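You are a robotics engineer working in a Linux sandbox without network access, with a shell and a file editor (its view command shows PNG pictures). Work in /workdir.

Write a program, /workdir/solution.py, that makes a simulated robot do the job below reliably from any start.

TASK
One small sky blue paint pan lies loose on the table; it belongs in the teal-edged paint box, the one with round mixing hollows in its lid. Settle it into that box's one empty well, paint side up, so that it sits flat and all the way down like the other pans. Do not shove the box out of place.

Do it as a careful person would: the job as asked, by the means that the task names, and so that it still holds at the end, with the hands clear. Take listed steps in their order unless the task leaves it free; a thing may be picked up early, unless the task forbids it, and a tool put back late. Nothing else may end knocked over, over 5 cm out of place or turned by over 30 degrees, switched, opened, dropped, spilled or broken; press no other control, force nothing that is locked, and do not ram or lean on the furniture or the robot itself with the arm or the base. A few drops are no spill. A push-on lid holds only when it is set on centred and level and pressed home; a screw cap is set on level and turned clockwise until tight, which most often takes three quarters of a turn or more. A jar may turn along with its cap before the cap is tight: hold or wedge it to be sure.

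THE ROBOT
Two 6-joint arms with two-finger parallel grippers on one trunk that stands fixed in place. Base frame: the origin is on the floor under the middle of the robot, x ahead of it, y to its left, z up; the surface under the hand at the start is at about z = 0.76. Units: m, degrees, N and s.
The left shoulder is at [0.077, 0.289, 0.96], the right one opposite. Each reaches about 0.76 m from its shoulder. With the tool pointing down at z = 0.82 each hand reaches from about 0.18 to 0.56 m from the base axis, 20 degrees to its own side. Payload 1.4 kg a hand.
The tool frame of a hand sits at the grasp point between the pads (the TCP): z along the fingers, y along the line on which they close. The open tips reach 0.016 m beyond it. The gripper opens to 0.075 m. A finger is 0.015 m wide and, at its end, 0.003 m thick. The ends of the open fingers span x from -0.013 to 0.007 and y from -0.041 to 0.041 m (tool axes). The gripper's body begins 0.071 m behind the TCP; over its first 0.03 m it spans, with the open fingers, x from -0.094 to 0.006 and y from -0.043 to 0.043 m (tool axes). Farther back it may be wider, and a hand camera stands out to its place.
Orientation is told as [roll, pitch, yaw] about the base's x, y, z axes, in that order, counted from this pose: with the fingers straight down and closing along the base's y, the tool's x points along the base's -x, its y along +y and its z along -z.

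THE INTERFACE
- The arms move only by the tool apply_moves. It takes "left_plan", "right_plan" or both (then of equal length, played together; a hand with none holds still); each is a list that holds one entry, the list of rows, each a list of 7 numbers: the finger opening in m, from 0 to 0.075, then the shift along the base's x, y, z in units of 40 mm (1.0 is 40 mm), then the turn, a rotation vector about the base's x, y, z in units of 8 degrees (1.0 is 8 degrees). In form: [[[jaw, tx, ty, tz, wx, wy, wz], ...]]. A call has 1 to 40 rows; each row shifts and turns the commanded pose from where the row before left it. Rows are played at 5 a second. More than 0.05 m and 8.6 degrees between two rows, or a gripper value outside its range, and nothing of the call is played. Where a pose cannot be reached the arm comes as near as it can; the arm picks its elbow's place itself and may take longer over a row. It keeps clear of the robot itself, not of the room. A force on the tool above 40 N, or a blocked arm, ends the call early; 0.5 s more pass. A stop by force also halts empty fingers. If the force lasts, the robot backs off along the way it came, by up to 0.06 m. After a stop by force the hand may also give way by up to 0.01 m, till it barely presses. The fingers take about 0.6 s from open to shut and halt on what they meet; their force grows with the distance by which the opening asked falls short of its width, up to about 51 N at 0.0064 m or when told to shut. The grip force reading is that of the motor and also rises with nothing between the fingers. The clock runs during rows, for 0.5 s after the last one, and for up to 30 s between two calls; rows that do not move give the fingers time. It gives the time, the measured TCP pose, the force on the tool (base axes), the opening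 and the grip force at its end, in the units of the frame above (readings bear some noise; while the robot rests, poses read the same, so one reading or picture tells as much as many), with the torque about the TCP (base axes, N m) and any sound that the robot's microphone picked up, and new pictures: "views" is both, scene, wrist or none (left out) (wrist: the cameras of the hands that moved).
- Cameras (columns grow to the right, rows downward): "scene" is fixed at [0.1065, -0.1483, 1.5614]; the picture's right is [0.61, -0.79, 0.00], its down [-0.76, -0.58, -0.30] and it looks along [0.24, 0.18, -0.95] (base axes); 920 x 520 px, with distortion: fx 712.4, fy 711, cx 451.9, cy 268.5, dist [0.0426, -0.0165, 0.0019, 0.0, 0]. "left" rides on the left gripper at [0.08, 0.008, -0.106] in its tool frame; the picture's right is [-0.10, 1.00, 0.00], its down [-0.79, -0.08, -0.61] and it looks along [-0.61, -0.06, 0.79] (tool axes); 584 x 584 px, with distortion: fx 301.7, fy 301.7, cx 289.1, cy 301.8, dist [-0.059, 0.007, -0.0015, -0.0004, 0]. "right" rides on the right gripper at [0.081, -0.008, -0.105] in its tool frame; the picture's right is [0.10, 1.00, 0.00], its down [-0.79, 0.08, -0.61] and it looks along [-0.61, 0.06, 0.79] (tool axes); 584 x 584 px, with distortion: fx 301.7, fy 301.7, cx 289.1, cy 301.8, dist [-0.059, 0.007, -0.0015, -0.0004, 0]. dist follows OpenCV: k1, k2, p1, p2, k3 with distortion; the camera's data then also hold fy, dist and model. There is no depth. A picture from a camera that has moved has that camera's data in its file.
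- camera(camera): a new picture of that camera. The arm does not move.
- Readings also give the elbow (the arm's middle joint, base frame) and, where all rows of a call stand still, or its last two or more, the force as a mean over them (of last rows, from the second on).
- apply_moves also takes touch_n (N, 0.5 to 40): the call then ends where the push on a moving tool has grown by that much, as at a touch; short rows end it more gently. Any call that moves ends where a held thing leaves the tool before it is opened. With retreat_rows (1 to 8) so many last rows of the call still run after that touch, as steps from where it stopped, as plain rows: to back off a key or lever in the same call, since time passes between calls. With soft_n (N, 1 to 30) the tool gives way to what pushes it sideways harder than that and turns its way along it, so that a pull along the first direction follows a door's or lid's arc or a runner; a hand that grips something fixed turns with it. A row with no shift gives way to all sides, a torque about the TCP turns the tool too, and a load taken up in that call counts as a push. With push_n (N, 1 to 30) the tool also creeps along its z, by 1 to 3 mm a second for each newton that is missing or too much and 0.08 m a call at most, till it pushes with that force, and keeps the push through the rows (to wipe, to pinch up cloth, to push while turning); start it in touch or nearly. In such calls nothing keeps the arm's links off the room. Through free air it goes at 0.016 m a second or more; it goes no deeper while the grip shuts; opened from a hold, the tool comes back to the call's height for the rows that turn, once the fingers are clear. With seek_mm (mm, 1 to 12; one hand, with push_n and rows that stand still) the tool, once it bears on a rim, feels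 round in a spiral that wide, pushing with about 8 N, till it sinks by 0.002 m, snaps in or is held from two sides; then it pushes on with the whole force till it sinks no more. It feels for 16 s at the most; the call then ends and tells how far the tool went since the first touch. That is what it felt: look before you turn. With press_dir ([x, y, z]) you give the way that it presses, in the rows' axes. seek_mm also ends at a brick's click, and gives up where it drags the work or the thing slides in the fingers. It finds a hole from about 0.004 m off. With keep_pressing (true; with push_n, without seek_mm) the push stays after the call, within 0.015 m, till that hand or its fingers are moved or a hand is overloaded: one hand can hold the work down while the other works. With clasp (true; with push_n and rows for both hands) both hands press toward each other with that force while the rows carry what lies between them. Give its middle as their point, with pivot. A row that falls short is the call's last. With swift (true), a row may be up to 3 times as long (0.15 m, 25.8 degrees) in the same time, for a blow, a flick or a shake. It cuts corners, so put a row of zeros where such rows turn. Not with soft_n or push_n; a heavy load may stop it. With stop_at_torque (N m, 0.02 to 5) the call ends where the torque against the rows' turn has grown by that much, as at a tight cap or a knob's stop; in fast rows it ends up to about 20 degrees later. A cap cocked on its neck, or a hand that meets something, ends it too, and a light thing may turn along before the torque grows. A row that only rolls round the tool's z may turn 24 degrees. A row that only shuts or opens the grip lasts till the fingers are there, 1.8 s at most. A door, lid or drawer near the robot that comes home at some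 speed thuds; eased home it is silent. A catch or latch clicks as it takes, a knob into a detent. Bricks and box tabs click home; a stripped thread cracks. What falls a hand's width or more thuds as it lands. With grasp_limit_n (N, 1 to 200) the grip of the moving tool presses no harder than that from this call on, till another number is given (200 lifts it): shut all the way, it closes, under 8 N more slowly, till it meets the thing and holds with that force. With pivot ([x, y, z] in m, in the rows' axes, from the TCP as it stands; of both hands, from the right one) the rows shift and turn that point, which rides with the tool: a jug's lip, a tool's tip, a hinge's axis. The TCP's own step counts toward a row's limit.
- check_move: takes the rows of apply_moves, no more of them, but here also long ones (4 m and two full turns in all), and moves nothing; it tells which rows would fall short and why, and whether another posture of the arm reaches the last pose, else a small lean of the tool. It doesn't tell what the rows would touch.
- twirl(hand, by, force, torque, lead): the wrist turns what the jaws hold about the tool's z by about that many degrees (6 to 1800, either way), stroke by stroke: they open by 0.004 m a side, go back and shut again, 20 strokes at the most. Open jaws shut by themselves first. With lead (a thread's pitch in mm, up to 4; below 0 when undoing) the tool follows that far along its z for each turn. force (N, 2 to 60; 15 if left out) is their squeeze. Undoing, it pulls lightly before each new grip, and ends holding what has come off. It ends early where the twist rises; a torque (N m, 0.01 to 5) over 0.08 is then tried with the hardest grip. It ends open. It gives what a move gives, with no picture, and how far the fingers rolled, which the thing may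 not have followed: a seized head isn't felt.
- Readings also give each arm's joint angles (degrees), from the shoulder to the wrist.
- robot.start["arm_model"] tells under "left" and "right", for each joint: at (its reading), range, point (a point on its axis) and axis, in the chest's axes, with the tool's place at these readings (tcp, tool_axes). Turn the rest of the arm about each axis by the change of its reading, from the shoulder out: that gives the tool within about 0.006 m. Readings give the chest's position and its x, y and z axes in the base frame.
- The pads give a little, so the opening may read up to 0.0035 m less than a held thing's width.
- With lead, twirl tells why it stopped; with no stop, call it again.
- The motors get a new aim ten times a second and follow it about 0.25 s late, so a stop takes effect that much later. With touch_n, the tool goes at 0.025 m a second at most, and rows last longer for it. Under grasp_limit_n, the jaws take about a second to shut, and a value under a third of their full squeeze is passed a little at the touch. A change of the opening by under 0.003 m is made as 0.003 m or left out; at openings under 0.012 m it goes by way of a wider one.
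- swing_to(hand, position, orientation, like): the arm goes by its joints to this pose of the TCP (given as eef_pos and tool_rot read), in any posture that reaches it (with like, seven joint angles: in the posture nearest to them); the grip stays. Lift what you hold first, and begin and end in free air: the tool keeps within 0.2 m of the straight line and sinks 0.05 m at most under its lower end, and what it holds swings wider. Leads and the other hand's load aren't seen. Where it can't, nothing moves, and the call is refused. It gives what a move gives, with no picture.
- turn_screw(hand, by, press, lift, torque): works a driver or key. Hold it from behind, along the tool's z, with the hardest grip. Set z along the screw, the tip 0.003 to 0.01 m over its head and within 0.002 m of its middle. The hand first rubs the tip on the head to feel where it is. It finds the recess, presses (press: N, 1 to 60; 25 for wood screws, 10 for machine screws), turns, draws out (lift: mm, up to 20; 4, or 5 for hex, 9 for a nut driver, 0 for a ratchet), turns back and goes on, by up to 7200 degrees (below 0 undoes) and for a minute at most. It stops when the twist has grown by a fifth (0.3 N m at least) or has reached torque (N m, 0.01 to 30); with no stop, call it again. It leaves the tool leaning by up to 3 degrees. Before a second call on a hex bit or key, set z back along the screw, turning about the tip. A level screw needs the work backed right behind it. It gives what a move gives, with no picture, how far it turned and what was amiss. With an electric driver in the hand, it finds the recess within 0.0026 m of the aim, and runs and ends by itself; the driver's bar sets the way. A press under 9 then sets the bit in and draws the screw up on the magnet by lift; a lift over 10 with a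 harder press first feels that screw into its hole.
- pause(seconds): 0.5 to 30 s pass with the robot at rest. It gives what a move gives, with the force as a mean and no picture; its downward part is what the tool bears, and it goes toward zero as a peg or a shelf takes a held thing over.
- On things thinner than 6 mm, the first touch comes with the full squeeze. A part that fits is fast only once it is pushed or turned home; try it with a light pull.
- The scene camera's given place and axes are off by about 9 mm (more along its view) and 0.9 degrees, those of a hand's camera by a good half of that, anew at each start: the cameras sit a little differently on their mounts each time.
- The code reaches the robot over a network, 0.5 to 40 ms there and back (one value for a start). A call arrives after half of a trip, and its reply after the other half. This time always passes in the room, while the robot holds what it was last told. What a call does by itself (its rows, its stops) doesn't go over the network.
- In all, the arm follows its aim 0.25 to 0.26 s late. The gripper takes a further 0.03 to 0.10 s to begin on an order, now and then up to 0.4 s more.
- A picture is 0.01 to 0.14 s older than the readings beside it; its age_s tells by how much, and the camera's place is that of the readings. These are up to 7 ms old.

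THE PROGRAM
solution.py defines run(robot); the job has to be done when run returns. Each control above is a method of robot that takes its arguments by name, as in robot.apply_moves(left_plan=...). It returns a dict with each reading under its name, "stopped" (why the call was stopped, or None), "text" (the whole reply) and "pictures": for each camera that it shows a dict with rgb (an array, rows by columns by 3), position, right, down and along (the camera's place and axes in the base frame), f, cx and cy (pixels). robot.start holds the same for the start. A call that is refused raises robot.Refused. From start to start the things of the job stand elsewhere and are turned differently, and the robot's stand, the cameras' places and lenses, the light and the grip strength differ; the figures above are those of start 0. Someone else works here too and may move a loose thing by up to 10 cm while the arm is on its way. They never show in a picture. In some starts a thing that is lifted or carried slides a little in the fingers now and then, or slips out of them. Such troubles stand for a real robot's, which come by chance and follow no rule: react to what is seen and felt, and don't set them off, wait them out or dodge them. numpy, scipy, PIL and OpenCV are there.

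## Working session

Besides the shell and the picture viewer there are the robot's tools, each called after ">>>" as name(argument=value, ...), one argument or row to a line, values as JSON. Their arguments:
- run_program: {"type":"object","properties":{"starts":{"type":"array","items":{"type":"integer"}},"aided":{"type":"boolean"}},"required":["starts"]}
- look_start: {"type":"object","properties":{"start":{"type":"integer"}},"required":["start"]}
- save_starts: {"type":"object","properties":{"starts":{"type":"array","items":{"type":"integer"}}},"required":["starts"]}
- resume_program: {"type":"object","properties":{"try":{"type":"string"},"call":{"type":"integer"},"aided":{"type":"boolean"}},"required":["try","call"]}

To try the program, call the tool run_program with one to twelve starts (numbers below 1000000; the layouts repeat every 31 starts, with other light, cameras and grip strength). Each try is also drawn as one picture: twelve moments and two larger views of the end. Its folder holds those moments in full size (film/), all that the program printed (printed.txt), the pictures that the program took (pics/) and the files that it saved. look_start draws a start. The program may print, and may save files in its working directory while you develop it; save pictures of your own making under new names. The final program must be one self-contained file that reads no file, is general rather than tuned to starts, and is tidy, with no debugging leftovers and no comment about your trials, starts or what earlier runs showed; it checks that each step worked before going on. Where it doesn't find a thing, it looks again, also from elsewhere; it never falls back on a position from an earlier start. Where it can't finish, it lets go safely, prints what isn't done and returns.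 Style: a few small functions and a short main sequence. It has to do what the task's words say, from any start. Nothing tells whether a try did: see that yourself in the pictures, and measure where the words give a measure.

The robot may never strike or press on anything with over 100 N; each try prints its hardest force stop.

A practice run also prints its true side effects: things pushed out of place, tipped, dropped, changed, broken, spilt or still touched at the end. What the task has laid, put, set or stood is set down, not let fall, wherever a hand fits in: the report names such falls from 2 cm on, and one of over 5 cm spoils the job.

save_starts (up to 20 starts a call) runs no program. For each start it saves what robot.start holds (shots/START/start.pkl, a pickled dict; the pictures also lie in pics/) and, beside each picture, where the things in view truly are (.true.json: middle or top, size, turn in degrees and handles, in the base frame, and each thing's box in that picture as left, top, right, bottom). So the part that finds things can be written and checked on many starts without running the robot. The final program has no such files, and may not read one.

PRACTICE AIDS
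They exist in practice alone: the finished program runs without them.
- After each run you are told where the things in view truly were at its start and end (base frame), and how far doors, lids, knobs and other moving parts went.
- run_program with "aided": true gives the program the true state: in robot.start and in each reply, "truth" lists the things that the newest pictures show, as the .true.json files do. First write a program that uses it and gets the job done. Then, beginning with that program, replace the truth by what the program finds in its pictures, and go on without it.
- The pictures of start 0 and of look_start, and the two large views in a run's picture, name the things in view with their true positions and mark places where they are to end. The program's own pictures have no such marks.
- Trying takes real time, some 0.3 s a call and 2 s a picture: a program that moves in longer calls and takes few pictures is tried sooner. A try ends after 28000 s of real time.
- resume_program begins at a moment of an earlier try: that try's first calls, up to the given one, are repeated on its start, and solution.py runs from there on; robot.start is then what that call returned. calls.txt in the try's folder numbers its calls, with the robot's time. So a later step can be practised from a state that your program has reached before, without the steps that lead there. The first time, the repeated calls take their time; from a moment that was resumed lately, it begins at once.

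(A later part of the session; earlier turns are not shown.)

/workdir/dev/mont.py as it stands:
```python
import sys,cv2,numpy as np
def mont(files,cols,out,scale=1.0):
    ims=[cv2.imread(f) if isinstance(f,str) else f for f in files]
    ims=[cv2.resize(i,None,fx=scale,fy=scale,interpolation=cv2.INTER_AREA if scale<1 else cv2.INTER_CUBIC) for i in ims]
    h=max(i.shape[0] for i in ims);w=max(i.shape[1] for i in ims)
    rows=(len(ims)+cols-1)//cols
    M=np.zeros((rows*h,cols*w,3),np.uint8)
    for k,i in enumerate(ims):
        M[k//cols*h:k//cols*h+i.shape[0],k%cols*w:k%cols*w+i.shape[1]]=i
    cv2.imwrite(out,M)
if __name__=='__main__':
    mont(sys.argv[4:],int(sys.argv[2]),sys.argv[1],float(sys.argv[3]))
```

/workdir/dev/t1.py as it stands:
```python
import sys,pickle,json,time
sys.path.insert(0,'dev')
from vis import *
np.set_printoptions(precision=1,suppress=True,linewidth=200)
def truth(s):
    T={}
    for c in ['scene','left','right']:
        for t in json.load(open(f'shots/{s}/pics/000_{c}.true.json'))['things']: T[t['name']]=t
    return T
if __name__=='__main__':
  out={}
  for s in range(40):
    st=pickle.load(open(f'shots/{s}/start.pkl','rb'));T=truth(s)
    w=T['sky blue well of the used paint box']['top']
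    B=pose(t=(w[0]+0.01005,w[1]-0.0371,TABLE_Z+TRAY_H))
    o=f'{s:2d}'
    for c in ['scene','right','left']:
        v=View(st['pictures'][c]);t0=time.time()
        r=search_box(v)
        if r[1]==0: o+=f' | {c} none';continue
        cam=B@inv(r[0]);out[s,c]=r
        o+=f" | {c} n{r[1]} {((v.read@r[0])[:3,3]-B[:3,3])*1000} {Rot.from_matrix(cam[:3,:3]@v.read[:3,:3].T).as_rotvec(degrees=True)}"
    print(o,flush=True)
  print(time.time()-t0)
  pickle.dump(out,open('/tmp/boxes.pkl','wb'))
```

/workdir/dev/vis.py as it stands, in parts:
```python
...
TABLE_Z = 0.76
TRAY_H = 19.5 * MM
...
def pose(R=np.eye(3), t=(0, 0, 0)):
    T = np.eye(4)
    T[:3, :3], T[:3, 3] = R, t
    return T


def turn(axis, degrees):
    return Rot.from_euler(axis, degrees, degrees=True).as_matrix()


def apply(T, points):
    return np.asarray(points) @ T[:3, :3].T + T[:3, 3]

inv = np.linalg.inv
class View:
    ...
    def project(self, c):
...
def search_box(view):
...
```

```bash
cd /workdir; cat > dev/kin.py <<'E'
from vis import *
DOWN=np.diag([-1.,1,-1])
class Kin:
    def __init__(s,st,h):
        m=st['arm_model'][h];k=[0,1,3,4,5,6];s.h=h
        s.at=np.radians(m['at'])[k];s.range=np.radians(m['range'])[k]
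        C=pose(np.array(st['chest axes']).T,st['chest position'])
        s.pt=apply(C,np.array(m['point'])[k]);ax=np.array(m['axis'])[k]@C[:3,:3].T;s.ax=ax/np.linalg.norm(ax,axis=1)[:,None]
        s.T0=C@pose(Rot.from_matrix(np.array(m['tool_axes']).T).as_matrix(),m['tcp'])
    def fk(s,q,jac=False):
        T=np.eye(4);A=[];P=[]
        for a,p,d in zip(s.ax,s.pt,q-s.at):
            A.append(T[:3,:3]@a);P.append(apply(T,p))
            R=Rot.from_rotvec(a*d).as_matrix();T=T@pose(R,p-R@p)
        T=T@s.T0
        if jac: return T,np.c_[np.cross(A,T[:3,3]-np.array(P)),A].T
        return T
    def ik(s,T,q=None):
        q=s.at.copy() if q is None else q.copy()
        for i in range(50):
            C,J=s.fk(q,True)
            e=np.r_[T[:3,3]-C[:3,3],Rot.from_matrix(T[:3,:3]@C[:3,:3].T).as_rotvec()]
            if np.abs(e).max()<1e-7:break
            d=np.linalg.solve(J.T@J+1e-6*np.eye(6),J.T@e);q+=d*min(1,0.3/np.abs(d).max())
        return q
def toolpose(r,h): return pose(turn('xyz',r[h+'_tool_rot'])@DOWN,r[h+'_eef_pos'])
def rv(R): return Rot.from_matrix(R[:3,:3]).as_rotvec(degrees=True)
E
cat > /tmp/t.py <<'E'
import sys,pickle
sys.path.insert(0,'dev')
from kin import *
np.set_printoptions(precision=2,suppress=True,linewidth=200,floatmode='fixed',sign=' ')
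st=pickle.load(open('shots/0/start.pkl','rb'));h='right'
L=pickle.load(open('runs/003_start0/log.pkl','rb'))
K=Kin(st,h)
import re
cmds=[np.array(m.split(),float) for m in re.findall(r'cmd \[([^\]]*)\]',open('runs/003_start0/printed.txt').read())]
B=pose(t=(0.346+0.01005,-0.099-0.0371,TABLE_Z+TRAY_H))
X=inv(K.T0)@View(st['pictures'][h]).read
for k,r in enumerate(L):
    T=toolpose(r,h);o=''
    if r['pictures']:
        v=View(r['pictures'][h]);T=v.read@inv(X)
        b=search_box(v)
        o+=f' {(inv(toolpose(r,h))@v.read)[:3,3]*1000}'
        if b[1]>15:
            tt=B@inv(b[0])@inv(X)
            o+=f' n{b[1]} {(tt[:3,3]-T[:3,3])*1000} {rv(tt@inv(T))}'
    q=K.ik(T);qc=K.ik(pose(K.T0[:3,:3],cmds[k]))
    print(f'{k:2d}',np.degrees(qc-q),o)
E
python3 /tmp/t.py
```

```text
 0 [ 0.34  0.85  0.02 -0.14  0.12  0.34]  [  80.78   -8.51 -103.97] n42 [ 14.73 -10.21   4.11] [-1.80  5.69  5.70]
 1 [ 0.26  0.82  0.17 -0.30  0.13  0.24]  [  80.77   -8.80 -104.18] n42 [ 12.95 -10.54   4.36] [-1.75  5.32  5.73]
 2 [ 0.17  0.71  0.36 -0.31  0.12  0.15]  [  80.51   -8.51 -103.91] n40 [ 11.89 -11.17   4.47] [-1.70  5.07  5.72]
 3 [ 0.16  0.57  0.29 -0.19  0.13  0.15]  [  80.57   -8.70 -104.27] n39 [ 12.21 -10.89   3.94] [-1.92  5.12  5.66]
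 4 [ 0.15  0.56  0.28 -0.06  0.13  0.14]  [  80.59   -8.62 -104.33] n40 [ 11.89 -11.03   3.95] [-1.96  5.01  5.65]
 5 [ 0.16  0.43  0.27 -0.23  0.14  0.17]  [  80.63   -8.68 -104.06] n39 [ 12.16 -10.85   4.37] [-1.79  5.07  5.68]
 6 [ 0.14  0.56  0.10 -0.19  0.13  0.12] 
 7 [ 0.09  0.40 -0.15 -0.14  0.12  0.06] 
 8 [ 0.01  0.59 -0.53  0.09  0.13 -0.03]  [  80.49   -8.64 -103.92] n39 [ 11.85 -10.34   4.53] [-1.74  5.08  5.74]
 9 [-0.03  0.54 -0.47  0.12  0.06 -0.15] 
10 [-0.03  0.51 -0.17 -0.10  0.15 -0.16] 
11 [-0.06  0.61 -0.41  0.09  0.10 -0.21]  [  80.40   -8.61 -103.68] n40 [11.23 -9.49  4.45] [-1.75  4.87  5.78]
12 [-0.07  0.48 -0.06 -0.10  0.09 -0.19] 
13 [-0.00  0.32  0.24 -0.22  0.09 -0.13] 
14 [ 0.08  0.11  0.39 -0.10  0.11 -0.01]  [  80.42   -8.81 -103.73] n39 [ 11.46 -10.09   4.39] [-1.82  5.14  5.77]
15 [ 0.10 -0.06  0.47 -0.16  0.15  0.08] 
16 [ 0.10 -0.25  0.78 -0.33  0.07  0.08] 
17 [ 0.14 -0.32  0.38 -0.32  0.13  0.14]  [  80.69   -8.69 -104.21] n37 [ 11.91 -10.98   4.02] [-1.71  5.10  5.69]
18 [ 0.24 -0.24  0.24 -0.25  0.12  0.31] 
19 [ 0.22 -0.22  0.19 -0.30  0.17  0.28] 
20 [ 0.27 -0.01 -0.14 -0.11  0.14  0.32]  [  80.71   -8.75 -104.11] n37 [ 12.23 -10.96   4.22] [-1.74  5.08  5.66]
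21 [ 0.27  0.09 -0.25 -0.09  0.12  0.33] 
22 [ 0.26  0.16 -0.34 -0.08  0.12  0.32] 
23 [ 0.26  0.29 -0.37 -0.08  0.14  0.36]  [  80.43   -8.66 -104.27] n38 [ 12.40 -10.88   3.76] [-1.92  5.03  5.63]
24 [ 0.12  0.18 -0.18 -0.10  0.15  0.19] 
25 [ 0.05  0.07 -0.02 -0.17  0.15  0.12] 
26 [ 0.02 -0.02  0.09 -0.19  0.15  0.02]  [  80.71   -8.71 -104.27] n38 [ 11.89 -10.23   3.86] [-2.00  5.10  5.68]
27 [-0.05 -0.22  0.37 -0.27  0.14 -0.08] 
28 [-0.16 -0.22  0.47 -0.37  0.13 -0.29] 
29 [-0.22 -0.35  0.34 -0.39  0.11 -0.23]  [  80.47   -8.67 -104.24] n37 [11.39 -9.42  3.93] [-1.92  5.17  5.82]
30 [-0.19 -0.43  0.28 -0.23  0.07 -0.23] 
31 [-0.19 -0.53  0.18 -0.04  0.07 -0.23] 
32 [-0.15 -0.61  0.05  0.12  0.11 -0.15]  [  80.37   -8.67 -104.24] n37 [11.33 -9.10  3.79] [-1.90  5.16  5.84]
33 [-0.16 -0.67  0.02 -0.10  0.07 -0.20] 
34 [-0.15 -0.75 -0.09  0.08  0.07 -0.19] 
35 [-0.14 -0.82 -0.23  0.16  0.10 -0.15]  [  80.49   -8.72 -104.04] n37 [11.31 -8.97  3.69] [-1.88  5.15  5.88]
36 [-0.13 -0.71 -0.09 -0.03  0.12 -0.17] 
37 [-0.13 -0.63  0.03 -0.24  0.12 -0.17] 
38 [-0.10 -0.53  0.05 -0.33  0.10 -0.12]  [  80.41   -8.83 -104.08] n37 [11.07 -8.96  3.81] [-1.88  5.17  5.88]
39 [-0.15 -0.46  0.24 -0.39  0.10 -0.19] 
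40 [-0.15 -0.36  0.33 -0.58  0.10 -0.19] 
41 [-0.10 -0.26  0.34 -0.39  0.10 -0.10]  [  80.39   -8.59 -104.30] n37 [10.96 -9.22  3.86] [-1.94  5.26  5.86]
42 [-0.18  0.99 -0.85  0.43 -0.26 -0.24]  [  80.70   -9.01 -104.04]
43 [-0.18  0.96 -0.80  0.42 -0.25 -0.26]  [  80.69   -9.06 -103.94]
44 [-0.17  0.94 -0.80  0.46 -0.25 -0.26]  [  80.80   -9.06 -103.84]
45 [-0.16  0.96 -0.80  0.31 -0.25 -0.25]  [  80.77   -9.06 -103.99]
46 [ 0.24 -0.68 -0.48  0.17  0.41  0.27]  [  80.56   -8.78 -104.25] n35 [ 13.18 -13.49  -0.65] [-3.32  3.96  5.47]
47 [ 0.15  0.76  0.04  0.00  0.21  0.23]  [  80.79   -8.79 -104.01] n31 [ 13.20 -14.25   0.23] [-3.53  3.79  5.44]
```

```bash
cd /workdir; cat > dev/arm0.py <<'E'
import pickle
LOG=[]
np.set_printoptions(precision=2,suppress=True,linewidth=200,floatmode='fixed',sign=' ')
class Arm:
    def __init__(s,robot,h):
        s.robot,s.h=robot,h;s.K=Kin(robot.start,h);s.r=robot.start;s.cmd=s.K.T0.copy();s.jaw=min(0.075,robot.start[h+'_grip_width'])
    @property
    def T(s): return toolpose(s.r,s.h)
    def play(s,poses,tag='',**kw):
        rows=[]
        for P in poses:
            rows.append([float(x) for x in [s.jaw,*((P[:3,3]-s.cmd[:3,3])/0.04),*(rv(P@inv(s.cmd))/8)]]);s.cmd=P.copy()
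        s.r=s.robot.apply_moves(**{s.h+'_plan':[rows]},**kw)
        if s.r['stopped']: print('STOP',s.r['stopped'])
        LOG.append(dict(s.r,cmd=s.cmd.copy(),h=s.h,tag=tag))
        return s.r
    def line(s,P,step=0.025,deg=6):
        d=P[:3,3]-s.cmd[:3,3];w=rv(P@inv(s.cmd))
        n=int(max(1,np.ceil(np.linalg.norm(d)/step),np.ceil(np.linalg.norm(w)/deg)))
        return [pose(Rot.from_rotvec(w*k/n,degrees=True).as_matrix()@s.cmd[:3,:3],s.cmd[:3,3]+d*k/n) for k in range(1,n+1)]
    def go(s,P,step=0.025,hold=1,**kw):
        return s.play(s.line(P,step)+[P]*hold,**kw)
def P(p,rpy=(0,0,0)): return pose(turn('xyz',rpy)@DOWN,p)
E
cat > dev/build.sh <<'E'
cat dev/vis.py <(grep -v '^from vis' dev/kin.py) dev/arm0.py $1 > solution.py
E
cat > dev/e2.py <<'E'
def run(robot):
    R,L=Arm(robot,'right'),Arm(robot,'left')
    R.jaw=0.0
    R.go(P([0.40,-0.06,0.83]),views='wrist',tag='a')
    L.go(P([0.39,0.12,0.9],(0,0,-90)))
    L.go(P([0.39,0.02,0.84],(0,-30,-90)),views='both',tag='side')
    R.jaw=0.03
    R.go(R.cmd)
    L.go(L.cmd,views='wrist',tag='side')
    R.go(P([0.40,-0.06,0.83],(0,0,-60)))
    L.go(L.cmd,views='wrist',tag='side')
    L.go(P([0.37,0.25,0.95],(0,0,0)))
    R.jaw=0.015
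    W=np.array([0.296,-0.099,0.83])
    R.go(P(W))
    q0=R.K.ik(R.cmd)
    for j in range(6):
        amp=[0.9,1.6,1.6,1.2,1.0,1.0][j]
        for d in np.r_[np.linspace(0,amp,11)[1:],np.linspace(amp,-amp,21)[1:],np.linspace(-amp,0,6)[1:]]:
            q=q0.copy();q[j]+=np.radians(d)
            R.play([R.K.fk(q)],tag=f'ramp{j}')
    rng=np.random.default_rng(0)
    db=np.radians([0.22,0.8,0.6,0.35,0.2,0.25])
    for mode,(a0,per,n) in enumerate([(2.0,1,20),(2.0,2,32),(3.0,1,20)]):
        for k in range(12):
            G=P(W+rng.uniform(-0.003,0.003,3));q=R.K.ik(G)
            R.play([R.K.fk(q+db*a0*(1-i/n)*(1 if (i//per)%2 else -1)*[1,1,-1,1,1,1]) for i in range(n)]+[G],tag=f'dith{mode}')
    for k in range(12):
        G=P(W+rng.uniform(-0.003,0.003,3))
        R.go(pose(t=(-0.01,0.008,0.02))@G,tag='up')
        R.go(G,step=0.002,tag='app')
    pickle.dump(LOG,open('log.pkl','wb'))
E
bash dev/build.sh dev/e2.py
```

```text
(no output)
```

>>> run_program(
  starts=[1],
  aided=true,
)

```text
start 1: the program ran to its end; ended at 420 s after 279 calls; force stops 0; side effects: none; picture: runs/004_start1/film.png
truly, at the start (base frame, m): used sky blue paint pan middle [0.422, 0.191, 0.764], turned -37.0 degrees; sky blue well of the used paint box top [0.296, -0.099, 0.771], turned -90.0 degrees; used sienna paint pan middle [0.275, -0.08, 0.775], turned -90.0 degrees; used teal paint pan middle [0.296, -0.08, 0.775], turned -90.0 degrees; used sap green paint pan middle [0.275, -0.099, 0.775], turned -90.0 degrees; used rose red paint pan middle [0.316, -0.08, 0.775], turned -90.0 degrees; used umber paint pan middle [0.275, -0.117, 0.775], turned -90.0 degrees; used vermilion paint pan middle [0.316, -0.099, 0.775], turned -90.0 degrees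; used indigo paint pan middle [0.296, -0.117, 0.775], turned -90.0 degrees; used sand paint pan middle [0.337, -0.08, 0.775], turned -90.0 degrees; used magenta paint pan middle [0.316, -0.117, 0.775], turned -90.0 degrees; used olive paint pan middle [0.275, -0.136, 0.775], turned -90.0 degrees; used deep yellow paint pan middle [0.337, -0.099, 0.775], turned -90.0 degrees; used turquoise paint pan middle [0.296, -0.136, 0.775], turned -90.0 degrees; used lemon yellow paint pan middle [0.337, -0.117, 0.775], turned -90.0 degrees; used paint box middle [0.3, -0.13, 0.771], turned -90.0 degrees
truly, at the end (base frame, m): used sky blue paint pan middle [0.422, 0.191, 0.764], turned -37.0 degrees; sky blue well of the used paint box top [0.296, -0.099, 0.771], turned -90.0 degrees; used teal paint pan middle [0.296, -0.08, 0.775], turned -90.0 degrees; used sap green paint pan middle [0.275, -0.099, 0.775], turned -90.0 degrees; used sienna paint pan middle [0.275, -0.08, 0.775], turned -90.0 degrees; used indigo paint pan middle [0.296, -0.117, 0.775], turned -90.0 degrees; used vermilion paint pan middle [0.316, -0.099, 0.775], turned -90.0 degrees; used umber paint pan middle [0.275, -0.117, 0.775], turned -90.0 degrees; used rose red paint pan middle [0.316, -0.08, 0.775], turned -90.0 degrees; used magenta paint pan middle [0.316, -0.117, 0.775], turned -90.0 degrees; used turquoise paint pan middle [0.296, -0.136, 0.775], turned -90.0 degrees; used paint box middle [0.3, -0.13, 0.771], turned -90.0 degrees; used olive paint pan middle [0.275, -0.136, 0.775], turned -90.0 degrees; used deep yellow paint pan middle [0.337, -0.099, 0.775], turned -90.0 degrees; used crimson paint pan middle [0.316, -0.136, 0.775], turned -90.0 degrees; used sand paint pan middle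 [0.337, -0.08, 0.775], turned -90.0 degrees
truly, parts that move: used paint box lid turns from 0 (shut) to 185 (open) degrees: 183.9 at the start, 183.9 to 183.9 on the way, 183.9 at the end
```

```bash
cd /workdir; python3 -c "import matplotlib; print(matplotlib.__version__)"; cat > /tmp/t.py <<'E'
import sys,pickle
sys.path.insert(0,'dev')
from kin import *
from mont import mont
np.set_printoptions(precision=2,suppress=True,linewidth=250,floatmode='fixed',sign=' ')
st=pickle.load(open('shots/1/start.pkl','rb'));h='right'
L=pickle.load(open('runs/004_start1/log.pkl','rb'))
K=Kin(st,h)
mont([r['pictures']['left']['rgb'][...,::-1] for r in L if r['tag']=='side'],3,'/tmp/a.png',1)
for j in range(6):
    rs=[r for r in L if r['tag']==f'ramp{j}']
    q=np.degrees([K.ik(toolpose(r,h))[j] for r in rs]);qc=np.degrees([K.ik(r['cmd'])[j] for r in rs])
    print(j,' '.join(f'{x*100:.0f}' for x in qc-q))
for t in ['dith0','dith1','dith2','app']:
    e=np.array([(toolpose(r,h)[:3,3]-r['cmd'][:3,3])*1000 for r in L if r['tag']==t])
    dq=np.degrees([K.ik(r['cmd'])-K.ik(toolpose(r,h)) for r in L if r['tag']==t])
    print(t,e.mean(0),e.std(0),dq.mean(0),dq.std(0))
E
python3 /tmp/t.py
```

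```text
0 24 27 24 12 24 27 36 41 25 26 17 17 8 11 -0 -15 -12 -19 -28 -6 -15 -24 -33 -34 -40 -30 -14 -20 -28 -19 -5 7 16 10 23
1 -17 1 16 32 49 65 80 76 95 98 65 52 32 17 2 -12 -31 -47 -58 -67 -86 -68 -78 -43 -65 -81 -81 -40 -60 -57 -22 5 36 45 71
2 2 20 -17 -10 -16 -8 -3 2 16 -12 -24 -47 -54 -63 -35 -45 -32 -1 -13 -26 -16 -33 -46 -65 -42 -16 -28 -43 -60 -60 -27 -25 -26 11 -18
3 39 -17 -3 8 23 6 26 38 57 57 46 33 6 2 -30 -40 -49 -63 -4 -14 -14 -33 -37 9 9 0 -10 -24 -34 21 64 64 21 47 81
4 1 -2 -0 18 20 -20 -10 -0 16 20 16 -0 -10 -6 -22 -32 -42 -28 -38 -48 -16 -26 -36 -46 -56 -22 -32 -42 -52 -62 -50 -30 -10 10 6
5 -6 5 13 23 31 28 37 41 52 38 30 22 4 -0 -10 -20 -20 -15 -21 -31 -23 -33 -43 -32 -43 -24 -43 -46 -28 -42 -21 -1 16 27 31
dith0 [-2.02 -1.90 -1.54] [ 0.89  0.52  0.42] [ 0.04  0.14 -0.65  0.27 -0.07 -0.06] [ 0.07  0.12  0.18  0.12  0.05  0.10]
dith1 [-2.19 -1.63 -2.29] [ 0.82  0.55  0.63] [-0.03  0.12 -0.80  0.51 -0.11 -0.20] [ 0.08  0.12  0.15  0.12  0.06  0.12]
dith2 [-2.22 -1.28 -2.46] [ 0.61  0.54  0.53] [-0.11  0.04 -0.72  0.49 -0.15 -0.10] [ 0.06  0.14  0.20  0.15  0.07  0.09]
app [-3.36 -0.79 -0.70] [ 1.46  1.47  1.30] [-0.27  0.87 -1.41  0.93 -0.15 -0.47] [ 0.08  0.23  0.67  0.45  0.02  0.08]Traceback (most recent call last):
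  File "<string>", line 1, in <module>
    import matplotlib; print(matplotlib.__version__)
    ^^^^^^^^^^^^^^^^^
ModuleNotFoundError: No module named 'matplotlib'
```

View /tmp/a.png

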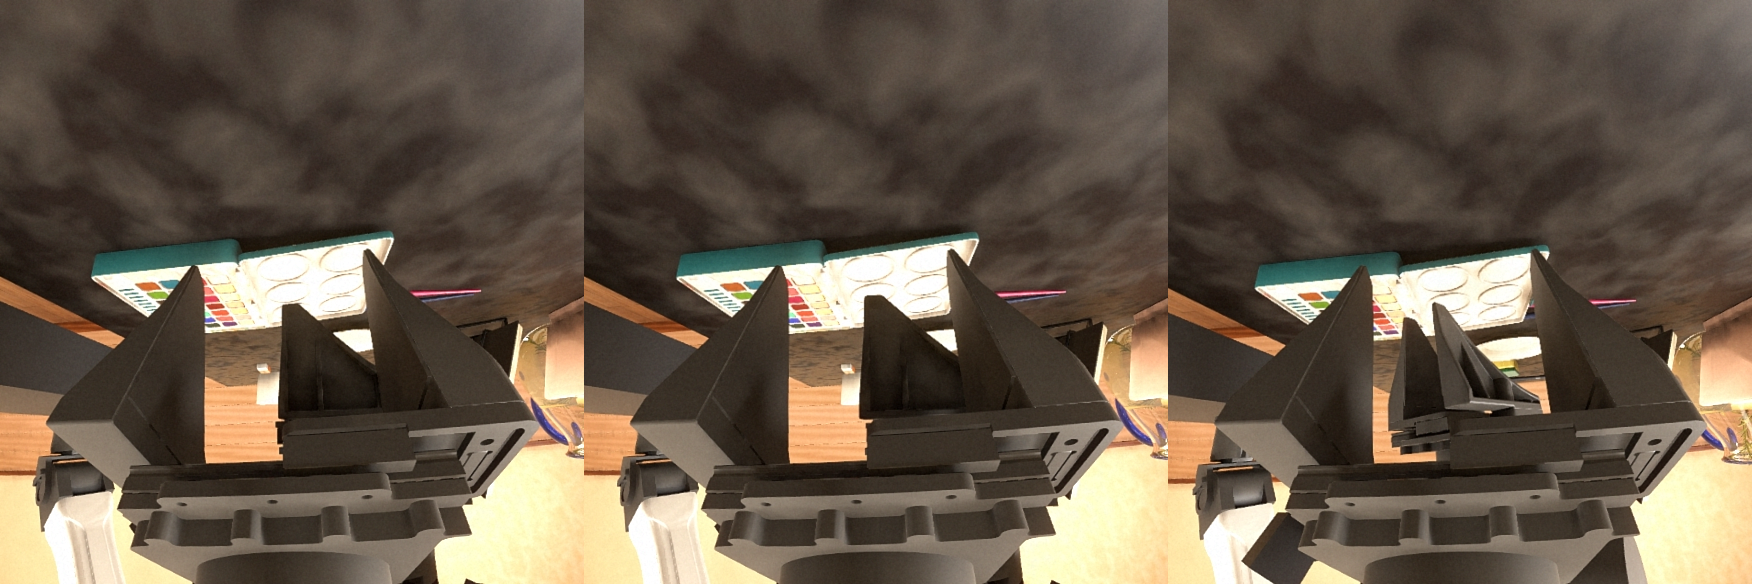

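```bash
cd /workdir; cat > /tmp/t.py <<'E'
import sys,pickle
sys.path.insert(0,'dev')
from kin import *
from mont import mont
np.set_printoptions(precision=2,suppress=True,linewidth=250,floatmode='fixed',sign=' ')
st=pickle.load(open('shots/1/start.pkl','rb'));h='right'
L=pickle.load(open('runs/004_start1/log.pkl','rb'))
K=Kin(st,h)
mont([(255*(r['pictures']['left']['rgb'][270:390,220:360,::-1]/255.)**0.7).astype(np.uint8) for r in L if r['tag']=='side'],3,'/tmp/a.png',4)
for r in L:
    if r['tag'] in('dith2','app') or r['tag']=='ramp3':
        print(r['tag'],r['time'],(toolpose(r,h)[:3,3]-r['cmd'][:3,3])*1000,np.degrees(K.ik(r['cmd'])-K.ik(toolpose(r,h))),r['right_joint angles'] if r['tag']=='ramp3' else '')
E
python3 /tmp/t.py
```

```text
ramp3 97.0 [ 1.01  0.39  0.62] [ 0.06  0.30 -0.21  0.39 -0.01 -0.14] [35.7, 24.1, 0.0, 110.7, 44.9, 90.0, 35.8]
ramp3 97.7 [-0.38 -0.51  0.85] [ 0.03  0.20 -0.07 -0.17 -0.05 -0.17] [35.6, 24.1, 0.0, 110.7, 45.5, 90.0, 35.8]
ramp3 98.4 [ 0.13 -0.32  0.67] [ 0.05  0.18 -0.07 -0.03 -0.05 -0.15] [35.6, 24.1, 0.0, 110.7, 45.5, 90.0, 35.8]
ramp3 99.1 [ 0.23  0.17  0.69] [-0.01  0.21 -0.09  0.08 -0.05 -0.11] [35.7, 24.1, 0.0, 110.7, 45.5, 90.0, 35.8]
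ramp3 99.8 [ 0.64  0.37  0.51] [ 0.00  0.21 -0.11  0.23 -0.05 -0.10] [35.7, 24.1, 0.0, 110.7, 45.5, 90.0, 35.8]
ramp3 100.5 [-0.85 -0.94 -0.07] [ 0.04  0.19 -0.31  0.06 -0.05 -0.16] [35.6, 24.1, 0.0, 110.9, 45.8, 90.1, 35.8]
ramp3 101.2 [-0.14 -0.75 -0.15] [ 0.05  0.23 -0.35  0.26 -0.11 -0.14] [35.6, 24.1, 0.0, 110.9, 45.7, 90.1, 35.8]
ramp3 102.0 [ 0.17 -0.36 -0.23] [ 0.03  0.23 -0.35  0.38 -0.11 -0.17] [35.6, 24.1, 0.0, 110.9, 45.7, 90.1, 35.8]
ramp3 102.7 [ 0.17  0.24 -0.22] [-0.02  0.31 -0.44  0.57 -0.03 -0.12] [35.7, 24.0, 0.0, 110.9, 45.7, 90.1, 35.8]
ramp3 103.4 [ 0.58 -0.07 -0.40] [ 0.06  0.26 -0.41  0.57 -0.05 -0.14] [35.6, 24.0, 0.0, 111.0, 45.8, 90.1, 35.8]
ramp3 104.1 [ 0.07 -0.36 -0.32] [ 0.05  0.27 -0.43  0.46 -0.05 -0.15] [35.6, 24.1, 0.0, 111.0, 45.8, 90.1, 35.8]
ramp3 104.8 [-0.13 -0.86 -0.23] [ 0.10  0.26 -0.42  0.33 -0.05 -0.10] [35.6, 24.1, 0.0, 110.9, 45.8, 90.1, 35.8]
ramp3 105.6 [-0.94 -1.05 -0.15] [ 0.03  0.19 -0.33  0.06 -0.08 -0.16] [35.6, 24.1, 0.0, 110.9, 45.9, 90.1, 35.8]
ramp3 106.3 [-1.25 -1.34 -0.07] [ 0.08  0.22 -0.38  0.02  0.00 -0.11] [35.6, 24.1, 0.0, 110.9, 45.8, 90.1, 35.8]
ramp3 107.1 [ 0.04 -0.73  1.41] [ 0.11  0.22  0.05 -0.30 -0.03 -0.09] [35.6, 24.1, 0.0, 110.6, 46.0, 90.0, 35.8]
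ramp3 107.8 [-0.67 -0.63  1.39] [ 0.01  0.20  0.05 -0.40 -0.03 -0.08] [35.7, 24.1, 0.0, 110.5, 46.0, 90.0, 35.8]
ramp3 108.5 [-1.07 -0.82  1.27] [ 0.00  0.17  0.04 -0.49 -0.03 -0.10] [35.7, 24.1, 0.0, 110.5, 46.0, 90.0, 35.8]
ramp3 109.2 [-1.48 -1.11  1.45] [ 0.00  0.18  0.05 -0.63 -0.03 -0.10] [35.7, 24.1, 0.0, 110.5, 46.0, 90.0, 35.8]
ramp3 110.0 [-0.29  0.29  1.02] [-0.14  0.26 -0.07 -0.04 -0.14 -0.14] [35.8, 24.1, 0.0, 110.6, 45.3, 90.1, 35.8]
ramp3 110.7 [-0.40 -0.30  1.00] [-0.06  0.24 -0.08 -0.14 -0.14 -0.16] [35.7, 24.1, 0.0, 110.6, 45.3, 90.1, 35.8]
ramp3 111.4 [-0.51 -0.59  0.77] [ 0.01  0.21 -0.11 -0.14 -0.06 -0.09] [35.7, 24.1, 0.0, 110.6, 45.2, 90.1, 35.8]
ramp3 112.1 [-1.02 -0.89  0.85] [-0.04  0.18 -0.06 -0.33 -0.14 -0.14] [35.7, 24.1, 0.0, 110.6, 45.2, 90.1, 35.8]
ramp3 112.8 [-1.43 -1.18  0.92] [ 0.00  0.22 -0.13 -0.37 -0.06 -0.10] [35.7, 24.1, 0.0, 110.6, 45.2, 90.1, 35.8]
ramp3 113.7 [ 0.06 -0.77  0.39] [ 0.11  0.22 -0.21  0.09 -0.05 -0.09] [35.6, 24.1, 0.0, 110.8, 44.6, 90.1, 35.8]
ramp3 114.4 [-0.34 -0.67  0.26] [ 0.02  0.23 -0.25  0.09 -0.11 -0.17] [35.7, 24.1, 0.0, 110.8, 44.5, 90.1, 35.8]
ramp3 115.1 [-0.95 -0.66  0.13] [-0.04  0.20 -0.26  0.00 -0.11 -0.14] [35.7, 24.1, 0.0, 110.8, 44.4, 90.1, 35.8]
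ramp3 115.8 [-1.46 -0.76  0.10] [-0.08  0.18 -0.26 -0.10 -0.11 -0.18] [35.7, 24.1, 0.0, 110.8, 44.4, 90.1, 35.8]
ramp3 116.5 [-1.87 -1.05  0.26] [-0.08  0.19 -0.25 -0.24 -0.11 -0.18] [35.7, 24.1, 0.0, 110.8, 44.4, 90.1, 35.8]
ramp3 117.2 [-2.28 -1.34  0.23] [-0.08  0.18 -0.26 -0.34 -0.11 -0.18] [35.7, 24.1, 0.0, 110.8, 44.4, 90.1, 35.8]
ramp3 118.0 [-0.09 -0.84 -0.11] [ 0.09  0.20 -0.30  0.21 -0.08 -0.11] [35.6, 24.1, 0.0, 110.9, 43.7, 90.1, 35.8]
ramp3 118.7 [ 0.03 -1.05 -1.14] [ 0.16  0.23 -0.60  0.64 -0.02 -0.13] [35.5, 24.1, 0.0, 111.1, 43.6, 90.1, 35.8]
ramp3 119.4 [-0.55 -0.86 -1.67] [ 0.01  0.15 -0.63  0.64 -0.14 -0.18] [35.7, 24.1, 0.0, 111.2, 43.7, 90.1, 35.8]
ramp3 120.1 [-2.04 -1.07 -1.11] [-0.09  0.16 -0.55  0.21 -0.09 -0.19] [35.8, 24.1, 0.0, 111.2, 44.4, 90.1, 35.8]
ramp3 120.8 [-0.92 -0.79 -1.35] [-0.01  0.15 -0.56  0.47 -0.09 -0.21] [35.7, 24.1, 0.0, 111.2, 44.4, 90.1, 35.8]
ramp3 121.6 [-0.20 -0.20 -1.50] [-0.06  0.22 -0.66  0.81 -0.15 -0.16] [35.7, 24.1, 0.0, 111.2, 44.3, 90.1, 35.8]
dith2 318.9 [-2.84 -1.43 -2.10] [-0.16  0.17 -0.83  0.46 -0.10  0.04] 
dith2 323.6 [-1.45 -1.22 -2.47] [-0.02  0.03 -0.70  0.61 -0.08 -0.02] 
dith2 328.3 [-2.29 -0.46 -3.05] [-0.19  0.02 -0.84  0.76 -0.08 -0.29] 
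dith2 333.0 [-2.08 -1.38 -2.01] [-0.11  0.03 -0.60  0.31 -0.18 -0.11] 
dith2 337.8 [-2.99 -2.21 -2.47] [-0.04  0.14 -0.91  0.43 -0.12 -0.14] 
dith2 342.5 [-3.29 -1.59 -2.67] [-0.12  0.25 -1.10  0.71 -0.02 -0.02] 
dith2 347.2 [-2.76 -1.91 -3.29] [-0.11 -0.08 -0.80  0.48 -0.21 -0.11] 
dith2 351.9 [-1.68 -1.29 -3.34] [-0.12 -0.12 -0.70  0.65 -0.24 -0.02] 
dith2 356.7 [-2.09 -1.34 -2.04] [-0.11  0.14 -0.75  0.49 -0.16 -0.11] 
dith2 361.4 [-1.63 -0.38 -1.99] [-0.22 -0.08 -0.42  0.32 -0.24 -0.22] 
dith2 366.1 [-2.21 -1.64 -1.60] [-0.04  0.17 -0.70  0.33 -0.10 -0.04] 
dith2 370.9 [-1.33 -0.56 -2.49] [-0.14 -0.23 -0.34  0.31 -0.19 -0.14] 
app 374.9 [-1.14  1.31  1.31] [-0.35  0.53 -0.36  0.21 -0.16 -0.54] 
app 378.9 [-1.37  1.28  1.30] [-0.37  0.56 -0.42  0.23 -0.16 -0.56] 
app 383.1 [-1.25  1.12  0.03] [-0.32  0.54 -0.70  0.68 -0.13 -0.51] 
app 387.2 [-2.60 -0.45 -0.30] [-0.22  0.68 -1.04  0.66 -0.10 -0.42] 
app 391.4 [-3.07 -0.48 -0.40] [-0.29  0.83 -1.25  0.81 -0.16 -0.49] 
app 395.5 [-3.37 -0.15  0.25] [-0.36  0.91 -1.21  0.69 -0.15 -0.56] 
app 399.5 [-4.33 -0.76 -1.25] [-0.37  0.94 -1.67  1.11 -0.15 -0.57] 
app 403.7 [-3.93 -1.52 -1.02] [-0.24  0.99 -1.68  1.06 -0.16 -0.44] 
app 407.8 [-3.96 -1.96 -1.63] [-0.17  0.98 -1.82  1.23 -0.15 -0.37] 
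app 412.0 [-5.18 -2.01 -1.16] [-0.30  1.22 -2.05  1.21 -0.16 -0.49] 
app 416.0 [-5.65 -3.12 -3.32] [-0.18  1.17 -2.55  1.77 -0.15 -0.37] 
app 420.1 [-4.46 -2.79 -2.17] [-0.12  1.07 -2.12  1.43 -0.16 -0.31] 
```

View /tmp/a.png

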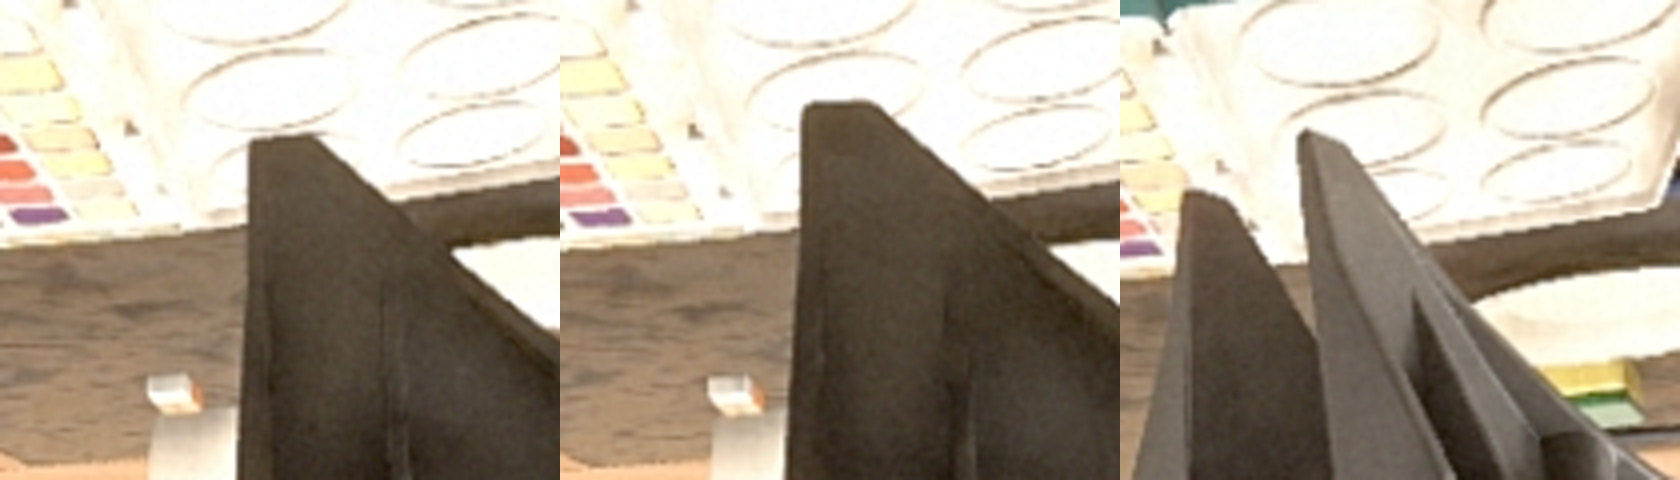

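```bash
cd /workdir; cat > dev/e3.py <<'E'
def run(robot):
    R=Arm(robot,'right')
    R.jaw=0.015
    W=np.array([0.296,-0.099,0.83])
    G=P(W);U=pose(t=(-0.01,0.008,0.02))@G
    R.go(G)
    print(robot.check_move(right_plan=[[[0.015,0,0,0,0,0,0],[0.015,20,0,0,0,0,0]]])['text'])
    def err(): return (R.T[:3,3]-R.cmd[:3,3])*1000
    def seg(A,B,n): return [pose(A[:3,:3],A[:3,3]+(B[:3,3]-A[:3,3])*k/n) for k in range(1,n+1)]
    for name,calls in [('1|1',[seg(G,U,1)+[U],seg(U,G,1)+[G]]),('12|12',[seg(G,U,12)+[U],seg(U,G,12)+[G]]),('1+12',[seg(G,U,1)+[U]*3+seg(U,G,12)+[G]]),('1|12',[seg(G,U,1)+[U],seg(U,G,12)+[G]]),('4|4',[seg(G,U,4),seg(U,G,4)])]:
        E=[];E0=[]
        for k in range(8):
            for i,c in enumerate(calls):
                R.play(c,tag=name)
                if i==0:E0.append(err())
            E.append(err())
        print(name);print(np.c_[np.array(E).T,np.array(E0).T])
E
bash dev/build.sh dev/e3.py
```

```text
(no output)
```

>>> run_program(
  starts=[1],
  aided=true,
)

```text
start 1: the program ran to its end; ended at 152 s after 74 calls; force stops 0; side effects: none; picture: runs/005_start1/film.png
truly, at the start (base frame, m): used sky blue paint pan middle [0.422, 0.191, 0.764], turned -37.0 degrees; sky blue well of the used paint box top [0.296, -0.099, 0.771], turned -90.0 degrees; used sienna paint pan middle [0.275, -0.08, 0.775], turned -90.0 degrees; used teal paint pan middle [0.296, -0.08, 0.775], turned -90.0 degrees; used sap green paint pan middle [0.275, -0.099, 0.775], turned -90.0 degrees; used rose red paint pan middle [0.316, -0.08, 0.775], turned -90.0 degrees; used umber paint pan middle [0.275, -0.117, 0.775], turned -90.0 degrees; used vermilion paint pan middle [0.316, -0.099, 0.775], turned -90.0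 degrees; used indigo paint pan middle [0.296, -0.117, 0.775], turned -90.0 degrees; used sand paint pan middle [0.337, -0.08, 0.775], turned -90.0 degrees; used magenta paint pan middle [0.316, -0.117, 0.775], turned -90.0 degrees; used olive paint pan middle [0.275, -0.136, 0.775], turned -90.0 degrees; used deep yellow paint pan middle [0.337, -0.099, 0.775], turned -90.0 degrees; used turquoise paint pan middle [0.296, -0.136, 0.775], turned -90.0 degrees; used lemon yellow paint pan middle [0.337, -0.117, 0.775], turned -90.0 degrees; used paint box middle [0.3, -0.13, 0.771], turned -90.0 degrees
truly, at the end (base frame, m): used sky blue paint pan middle [0.422, 0.191, 0.764], turned -37.0 degrees; sky blue well of the used paint box top [0.296, -0.099, 0.771], turned -90.0 degrees; used sap green paint pan middle [0.275, -0.099, 0.775], turned -90.0 degrees; used indigo paint pan middle [0.296, -0.117, 0.775], turned -90.0 degrees; used teal paint pan middle [0.296, -0.08, 0.775], turned -90.0 degrees; used umber paint pan middle [0.275, -0.117, 0.775], turned -90.0 degrees; used sienna paint pan middle [0.275, -0.08, 0.775], turned -90.0 degrees; used vermilion paint pan middle [0.316, -0.099, 0.775], turned -90.0 degrees; used magenta paint pan middle [0.316, -0.117, 0.775], turned -90.0 degrees; used rose red paint pan middle [0.316, -0.08, 0.775], turned -90.0 degrees; used turquoise paint pan middle [0.296, -0.136, 0.775], turned -90.0 degrees; used olive paint pan middle [0.275, -0.136, 0.775], turned -90.0 degrees; used paint box middle [0.3, -0.13, 0.771], turned -90.0 degrees; used crimson paint pan middle [0.316, -0.136, 0.775], turned -90.0 degrees; used deep yellow paint pan middle [0.337, -0.099, 0.775], turned -90.0 degrees; used lemon yellow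 paint pan middle [0.337, -0.117, 0.775], turned -90.0 degrees
right hand would fall short: row 2 (row 2: joint 4 at its end (1 is at the shoulder); short by 0.594 m and 0.0 degrees; no clear posture reaches the last pose from here)
1|1
[[ 2.90  2.90  2.90  3.10  3.60  1.30  1.70  2.00 -2.20 -0.50 -2.80 -2.70 -1.30 -2.60 -2.60 -3.40]
 [ 1.50  2.00  1.40  1.30  3.30  2.20  2.10  1.40 -4.30 -4.50 -4.70 -5.70 -4.40 -2.30 -3.50 -5.40]
 [ 4.00  3.90  4.30  3.40  4.10  4.40  5.50  5.00 -4.60 -5.90 -5.90 -6.50 -7.30 -7.00 -6.00 -5.00]]
12|12
[[ 0.30  2.00  1.30  0.90  1.60  1.30  1.50  1.80 -0.70 -2.20 -1.00 -1.10 -1.00 -1.30 -1.10 -0.30]
 [ 1.60  1.40  1.80  0.60  1.70  1.90  1.60  1.00 -3.20 -3.10 -3.10 -4.00 -3.50 -3.50 -3.90 -3.60]
 [ 3.50  4.50  3.60  5.30  2.60  4.30  4.10  3.80 -5.60 -5.00 -5.00 -5.60 -4.00 -5.10 -6.80 -5.50]]
1+12
[[ 1.40  0.10 -0.40 -0.50 -0.80 -1.60 -2.00 -3.40  1.40  0.10 -0.40 -0.50 -0.80 -1.60 -2.00 -3.40]
 [ 1.70  0.00  0.20 -1.60 -0.30 -0.90 -1.50 -1.80  1.70  0.00  0.20 -1.60 -0.30 -0.90 -1.50 -1.80]
 [ 3.90  3.50  3.40  1.50  1.50  1.70  0.60  0.60  3.90  3.50  3.40  1.50  1.50  1.70  0.60  0.60]]
1|12
[[ -2.50  -2.70  -3.80  -4.30  -4.30  -4.80  -5.40  -6.10  -6.90  -6.20  -6.40  -6.80  -7.60  -8.30  -7.10  -9.80]
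 [ -1.40  -2.50  -3.00  -3.40  -4.00  -4.10  -5.30  -4.30  -7.70  -8.30  -7.10  -9.60  -9.30  -8.70  -8.30  -9.70]
 [ -0.10   0.40  -1.00  -1.00  -1.70  -2.90  -2.30  -2.30  -8.40  -9.60  -6.90 -10.90 -11.60 -10.30 -11.40  -9.70]]
4|4
[[ -5.30  -5.30  -5.90  -5.20  -5.00  -4.30  -3.80  -5.60  -8.20  -8.40 -10.00  -7.80  -7.60  -6.90  -8.60  -8.90]
 [ -5.00  -4.00  -4.50  -5.00  -5.70  -5.30  -6.30  -5.00 -10.40  -9.30  -9.90  -9.10  -9.70 -11.40  -9.70  -9.80]
 [ -1.50  -2.60  -3.60  -2.90  -2.80  -4.60  -3.70  -2.60 -11.00 -11.20 -11.60 -11.50 -11.00 -12.70 -12.60 -11.80]]
```

```bash
cd /workdir; cat > /tmp/t.py <<'E'
import sys,pickle,json
sys.path.insert(0,'dev')
from kin import *
from t1 import truth
from mont import mont
boxes=pickle.load(open('/tmp/boxes.pkl','rb'))
ims=[];cols=[];G={}
for s in range(40):
    st=pickle.load(open(f'shots/{s}/start.pkl','rb'));T=truth(s)
    p=np.array(T['used sky blue paint pan']['centre'])+[0,0,0.004]
    for c in ['scene','right','left']:
        v=View(st['pictures'][c]);uv=v.project(apply(inv(v.read),p))
        if not(0<uv[0]<v.rgb.shape[1] and 0<uv[1]<v.rgb.shape[0]):continue
        b=cv2.GaussianBlur(v.rgb[...,2]-v.rgb[...,0],(0,0),2)-1.0*cv2.GaussianBlur(v.rgb[...,0],(0,0),8)
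        Y,X=np.mgrid[:b.shape[0],:b.shape[1]];b[np.hypot(X-uv[0],Y-uv[1])>45]=-999
        y,x=np.unravel_index(b.argmax(),b.shape)
        if b[y,x]<-20: continue
        G[s,c]=(x,y)
        ims.append(cv2.getRectSubPix(v.rgb,(30,30),(float(x),float(y))).astype(np.uint8)[...,::-1]);cols.append(v.rgb[y-1:y+2,x-1:x+2].mean((0,1)))
mont(ims,15,'/tmp/a.png',3.5)
pickle.dump(G,open('/tmp/panuv.pkl','wb'))
cols=np.array(cols);hsv=cv2.cvtColor((cols[None]/255).astype(np.float32),cv2.COLOR_RGB2HSV)[0]
print(np.percentile(hsv,[0,2,10,50,90,98,100],axis=0).round(2));print(np.percentile(cols,[0,2,10,50,90,98,100],axis=0).round())
E
python3 /tmp/t.py
```

```text
[[180.1   0.4   0.5]
 [199.9   0.5   0.6]
 [203.1   0.6   0.7]
 [206.9   0.7   0.9]
 [209.8   0.7   1. ]
 [211.6   0.8   1. ]
 [212.6   0.8   1. ]]
[[ 33.  84. 134.]
 [ 38.  92. 150.]
 [ 44. 112. 172.]
 [ 74. 164. 236.]
 [ 93. 191. 254.]
 [108. 202. 255.]
 [146. 255. 255.]]
```

View /tmp/a.png

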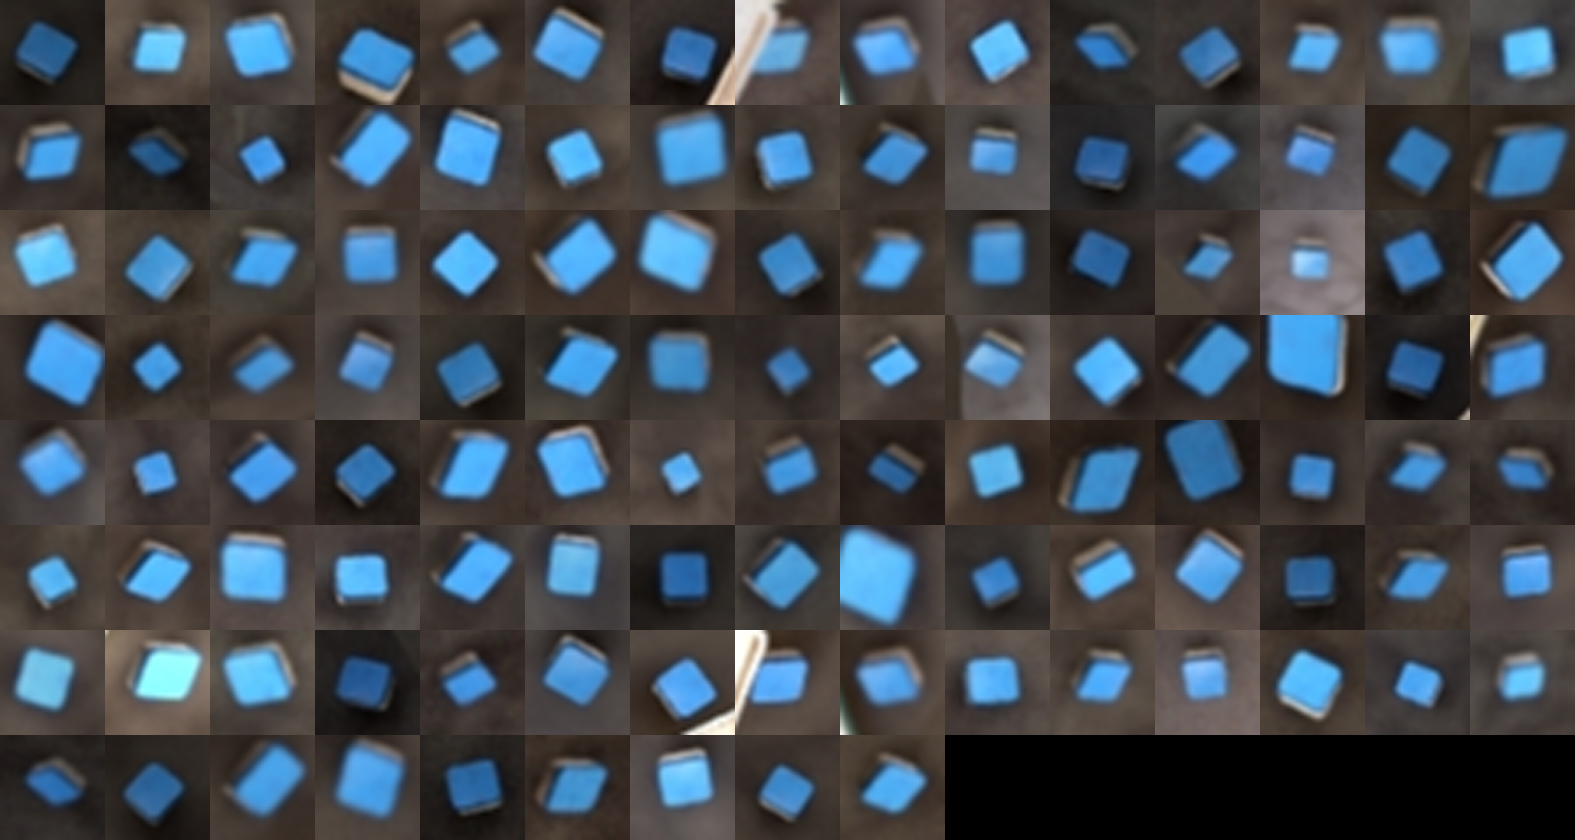

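```bash
cd /workdir; cat > /tmp/t.py <<'E'
import sys,pickle
sys.path.insert(0,'dev')
from kin import *
from mont import mont
np.set_printoptions(precision=2,suppress=True,linewidth=200,floatmode='fixed',sign=' ')
L=pickle.load(open('runs/003_start0/log.pkl','rb'));h='right'
ims=[]
for k in [42,43,44,45]:
    r=L[k];v=View(r['pictures'][h]);w=r[h+'_grip_width']
    if k==45:
        ims+= [v.rgb[240:275,190:225,::-1].astype(np.uint8),v.rgb[250:285,358:393,::-1].astype(np.uint8)]
    if k==43: ims+=[v.rgb[245:280,255:290,::-1].astype(np.uint8),v.rgb[245:280,295:330,::-1].astype(np.uint8)]
    if k==42: ims+=[v.rgb[245:280,275:310,::-1].astype(np.uint8)]
mont(ims,5,'/tmp/a.png',9)
E
python3 /tmp/t.py
```

```text
(no output)
```

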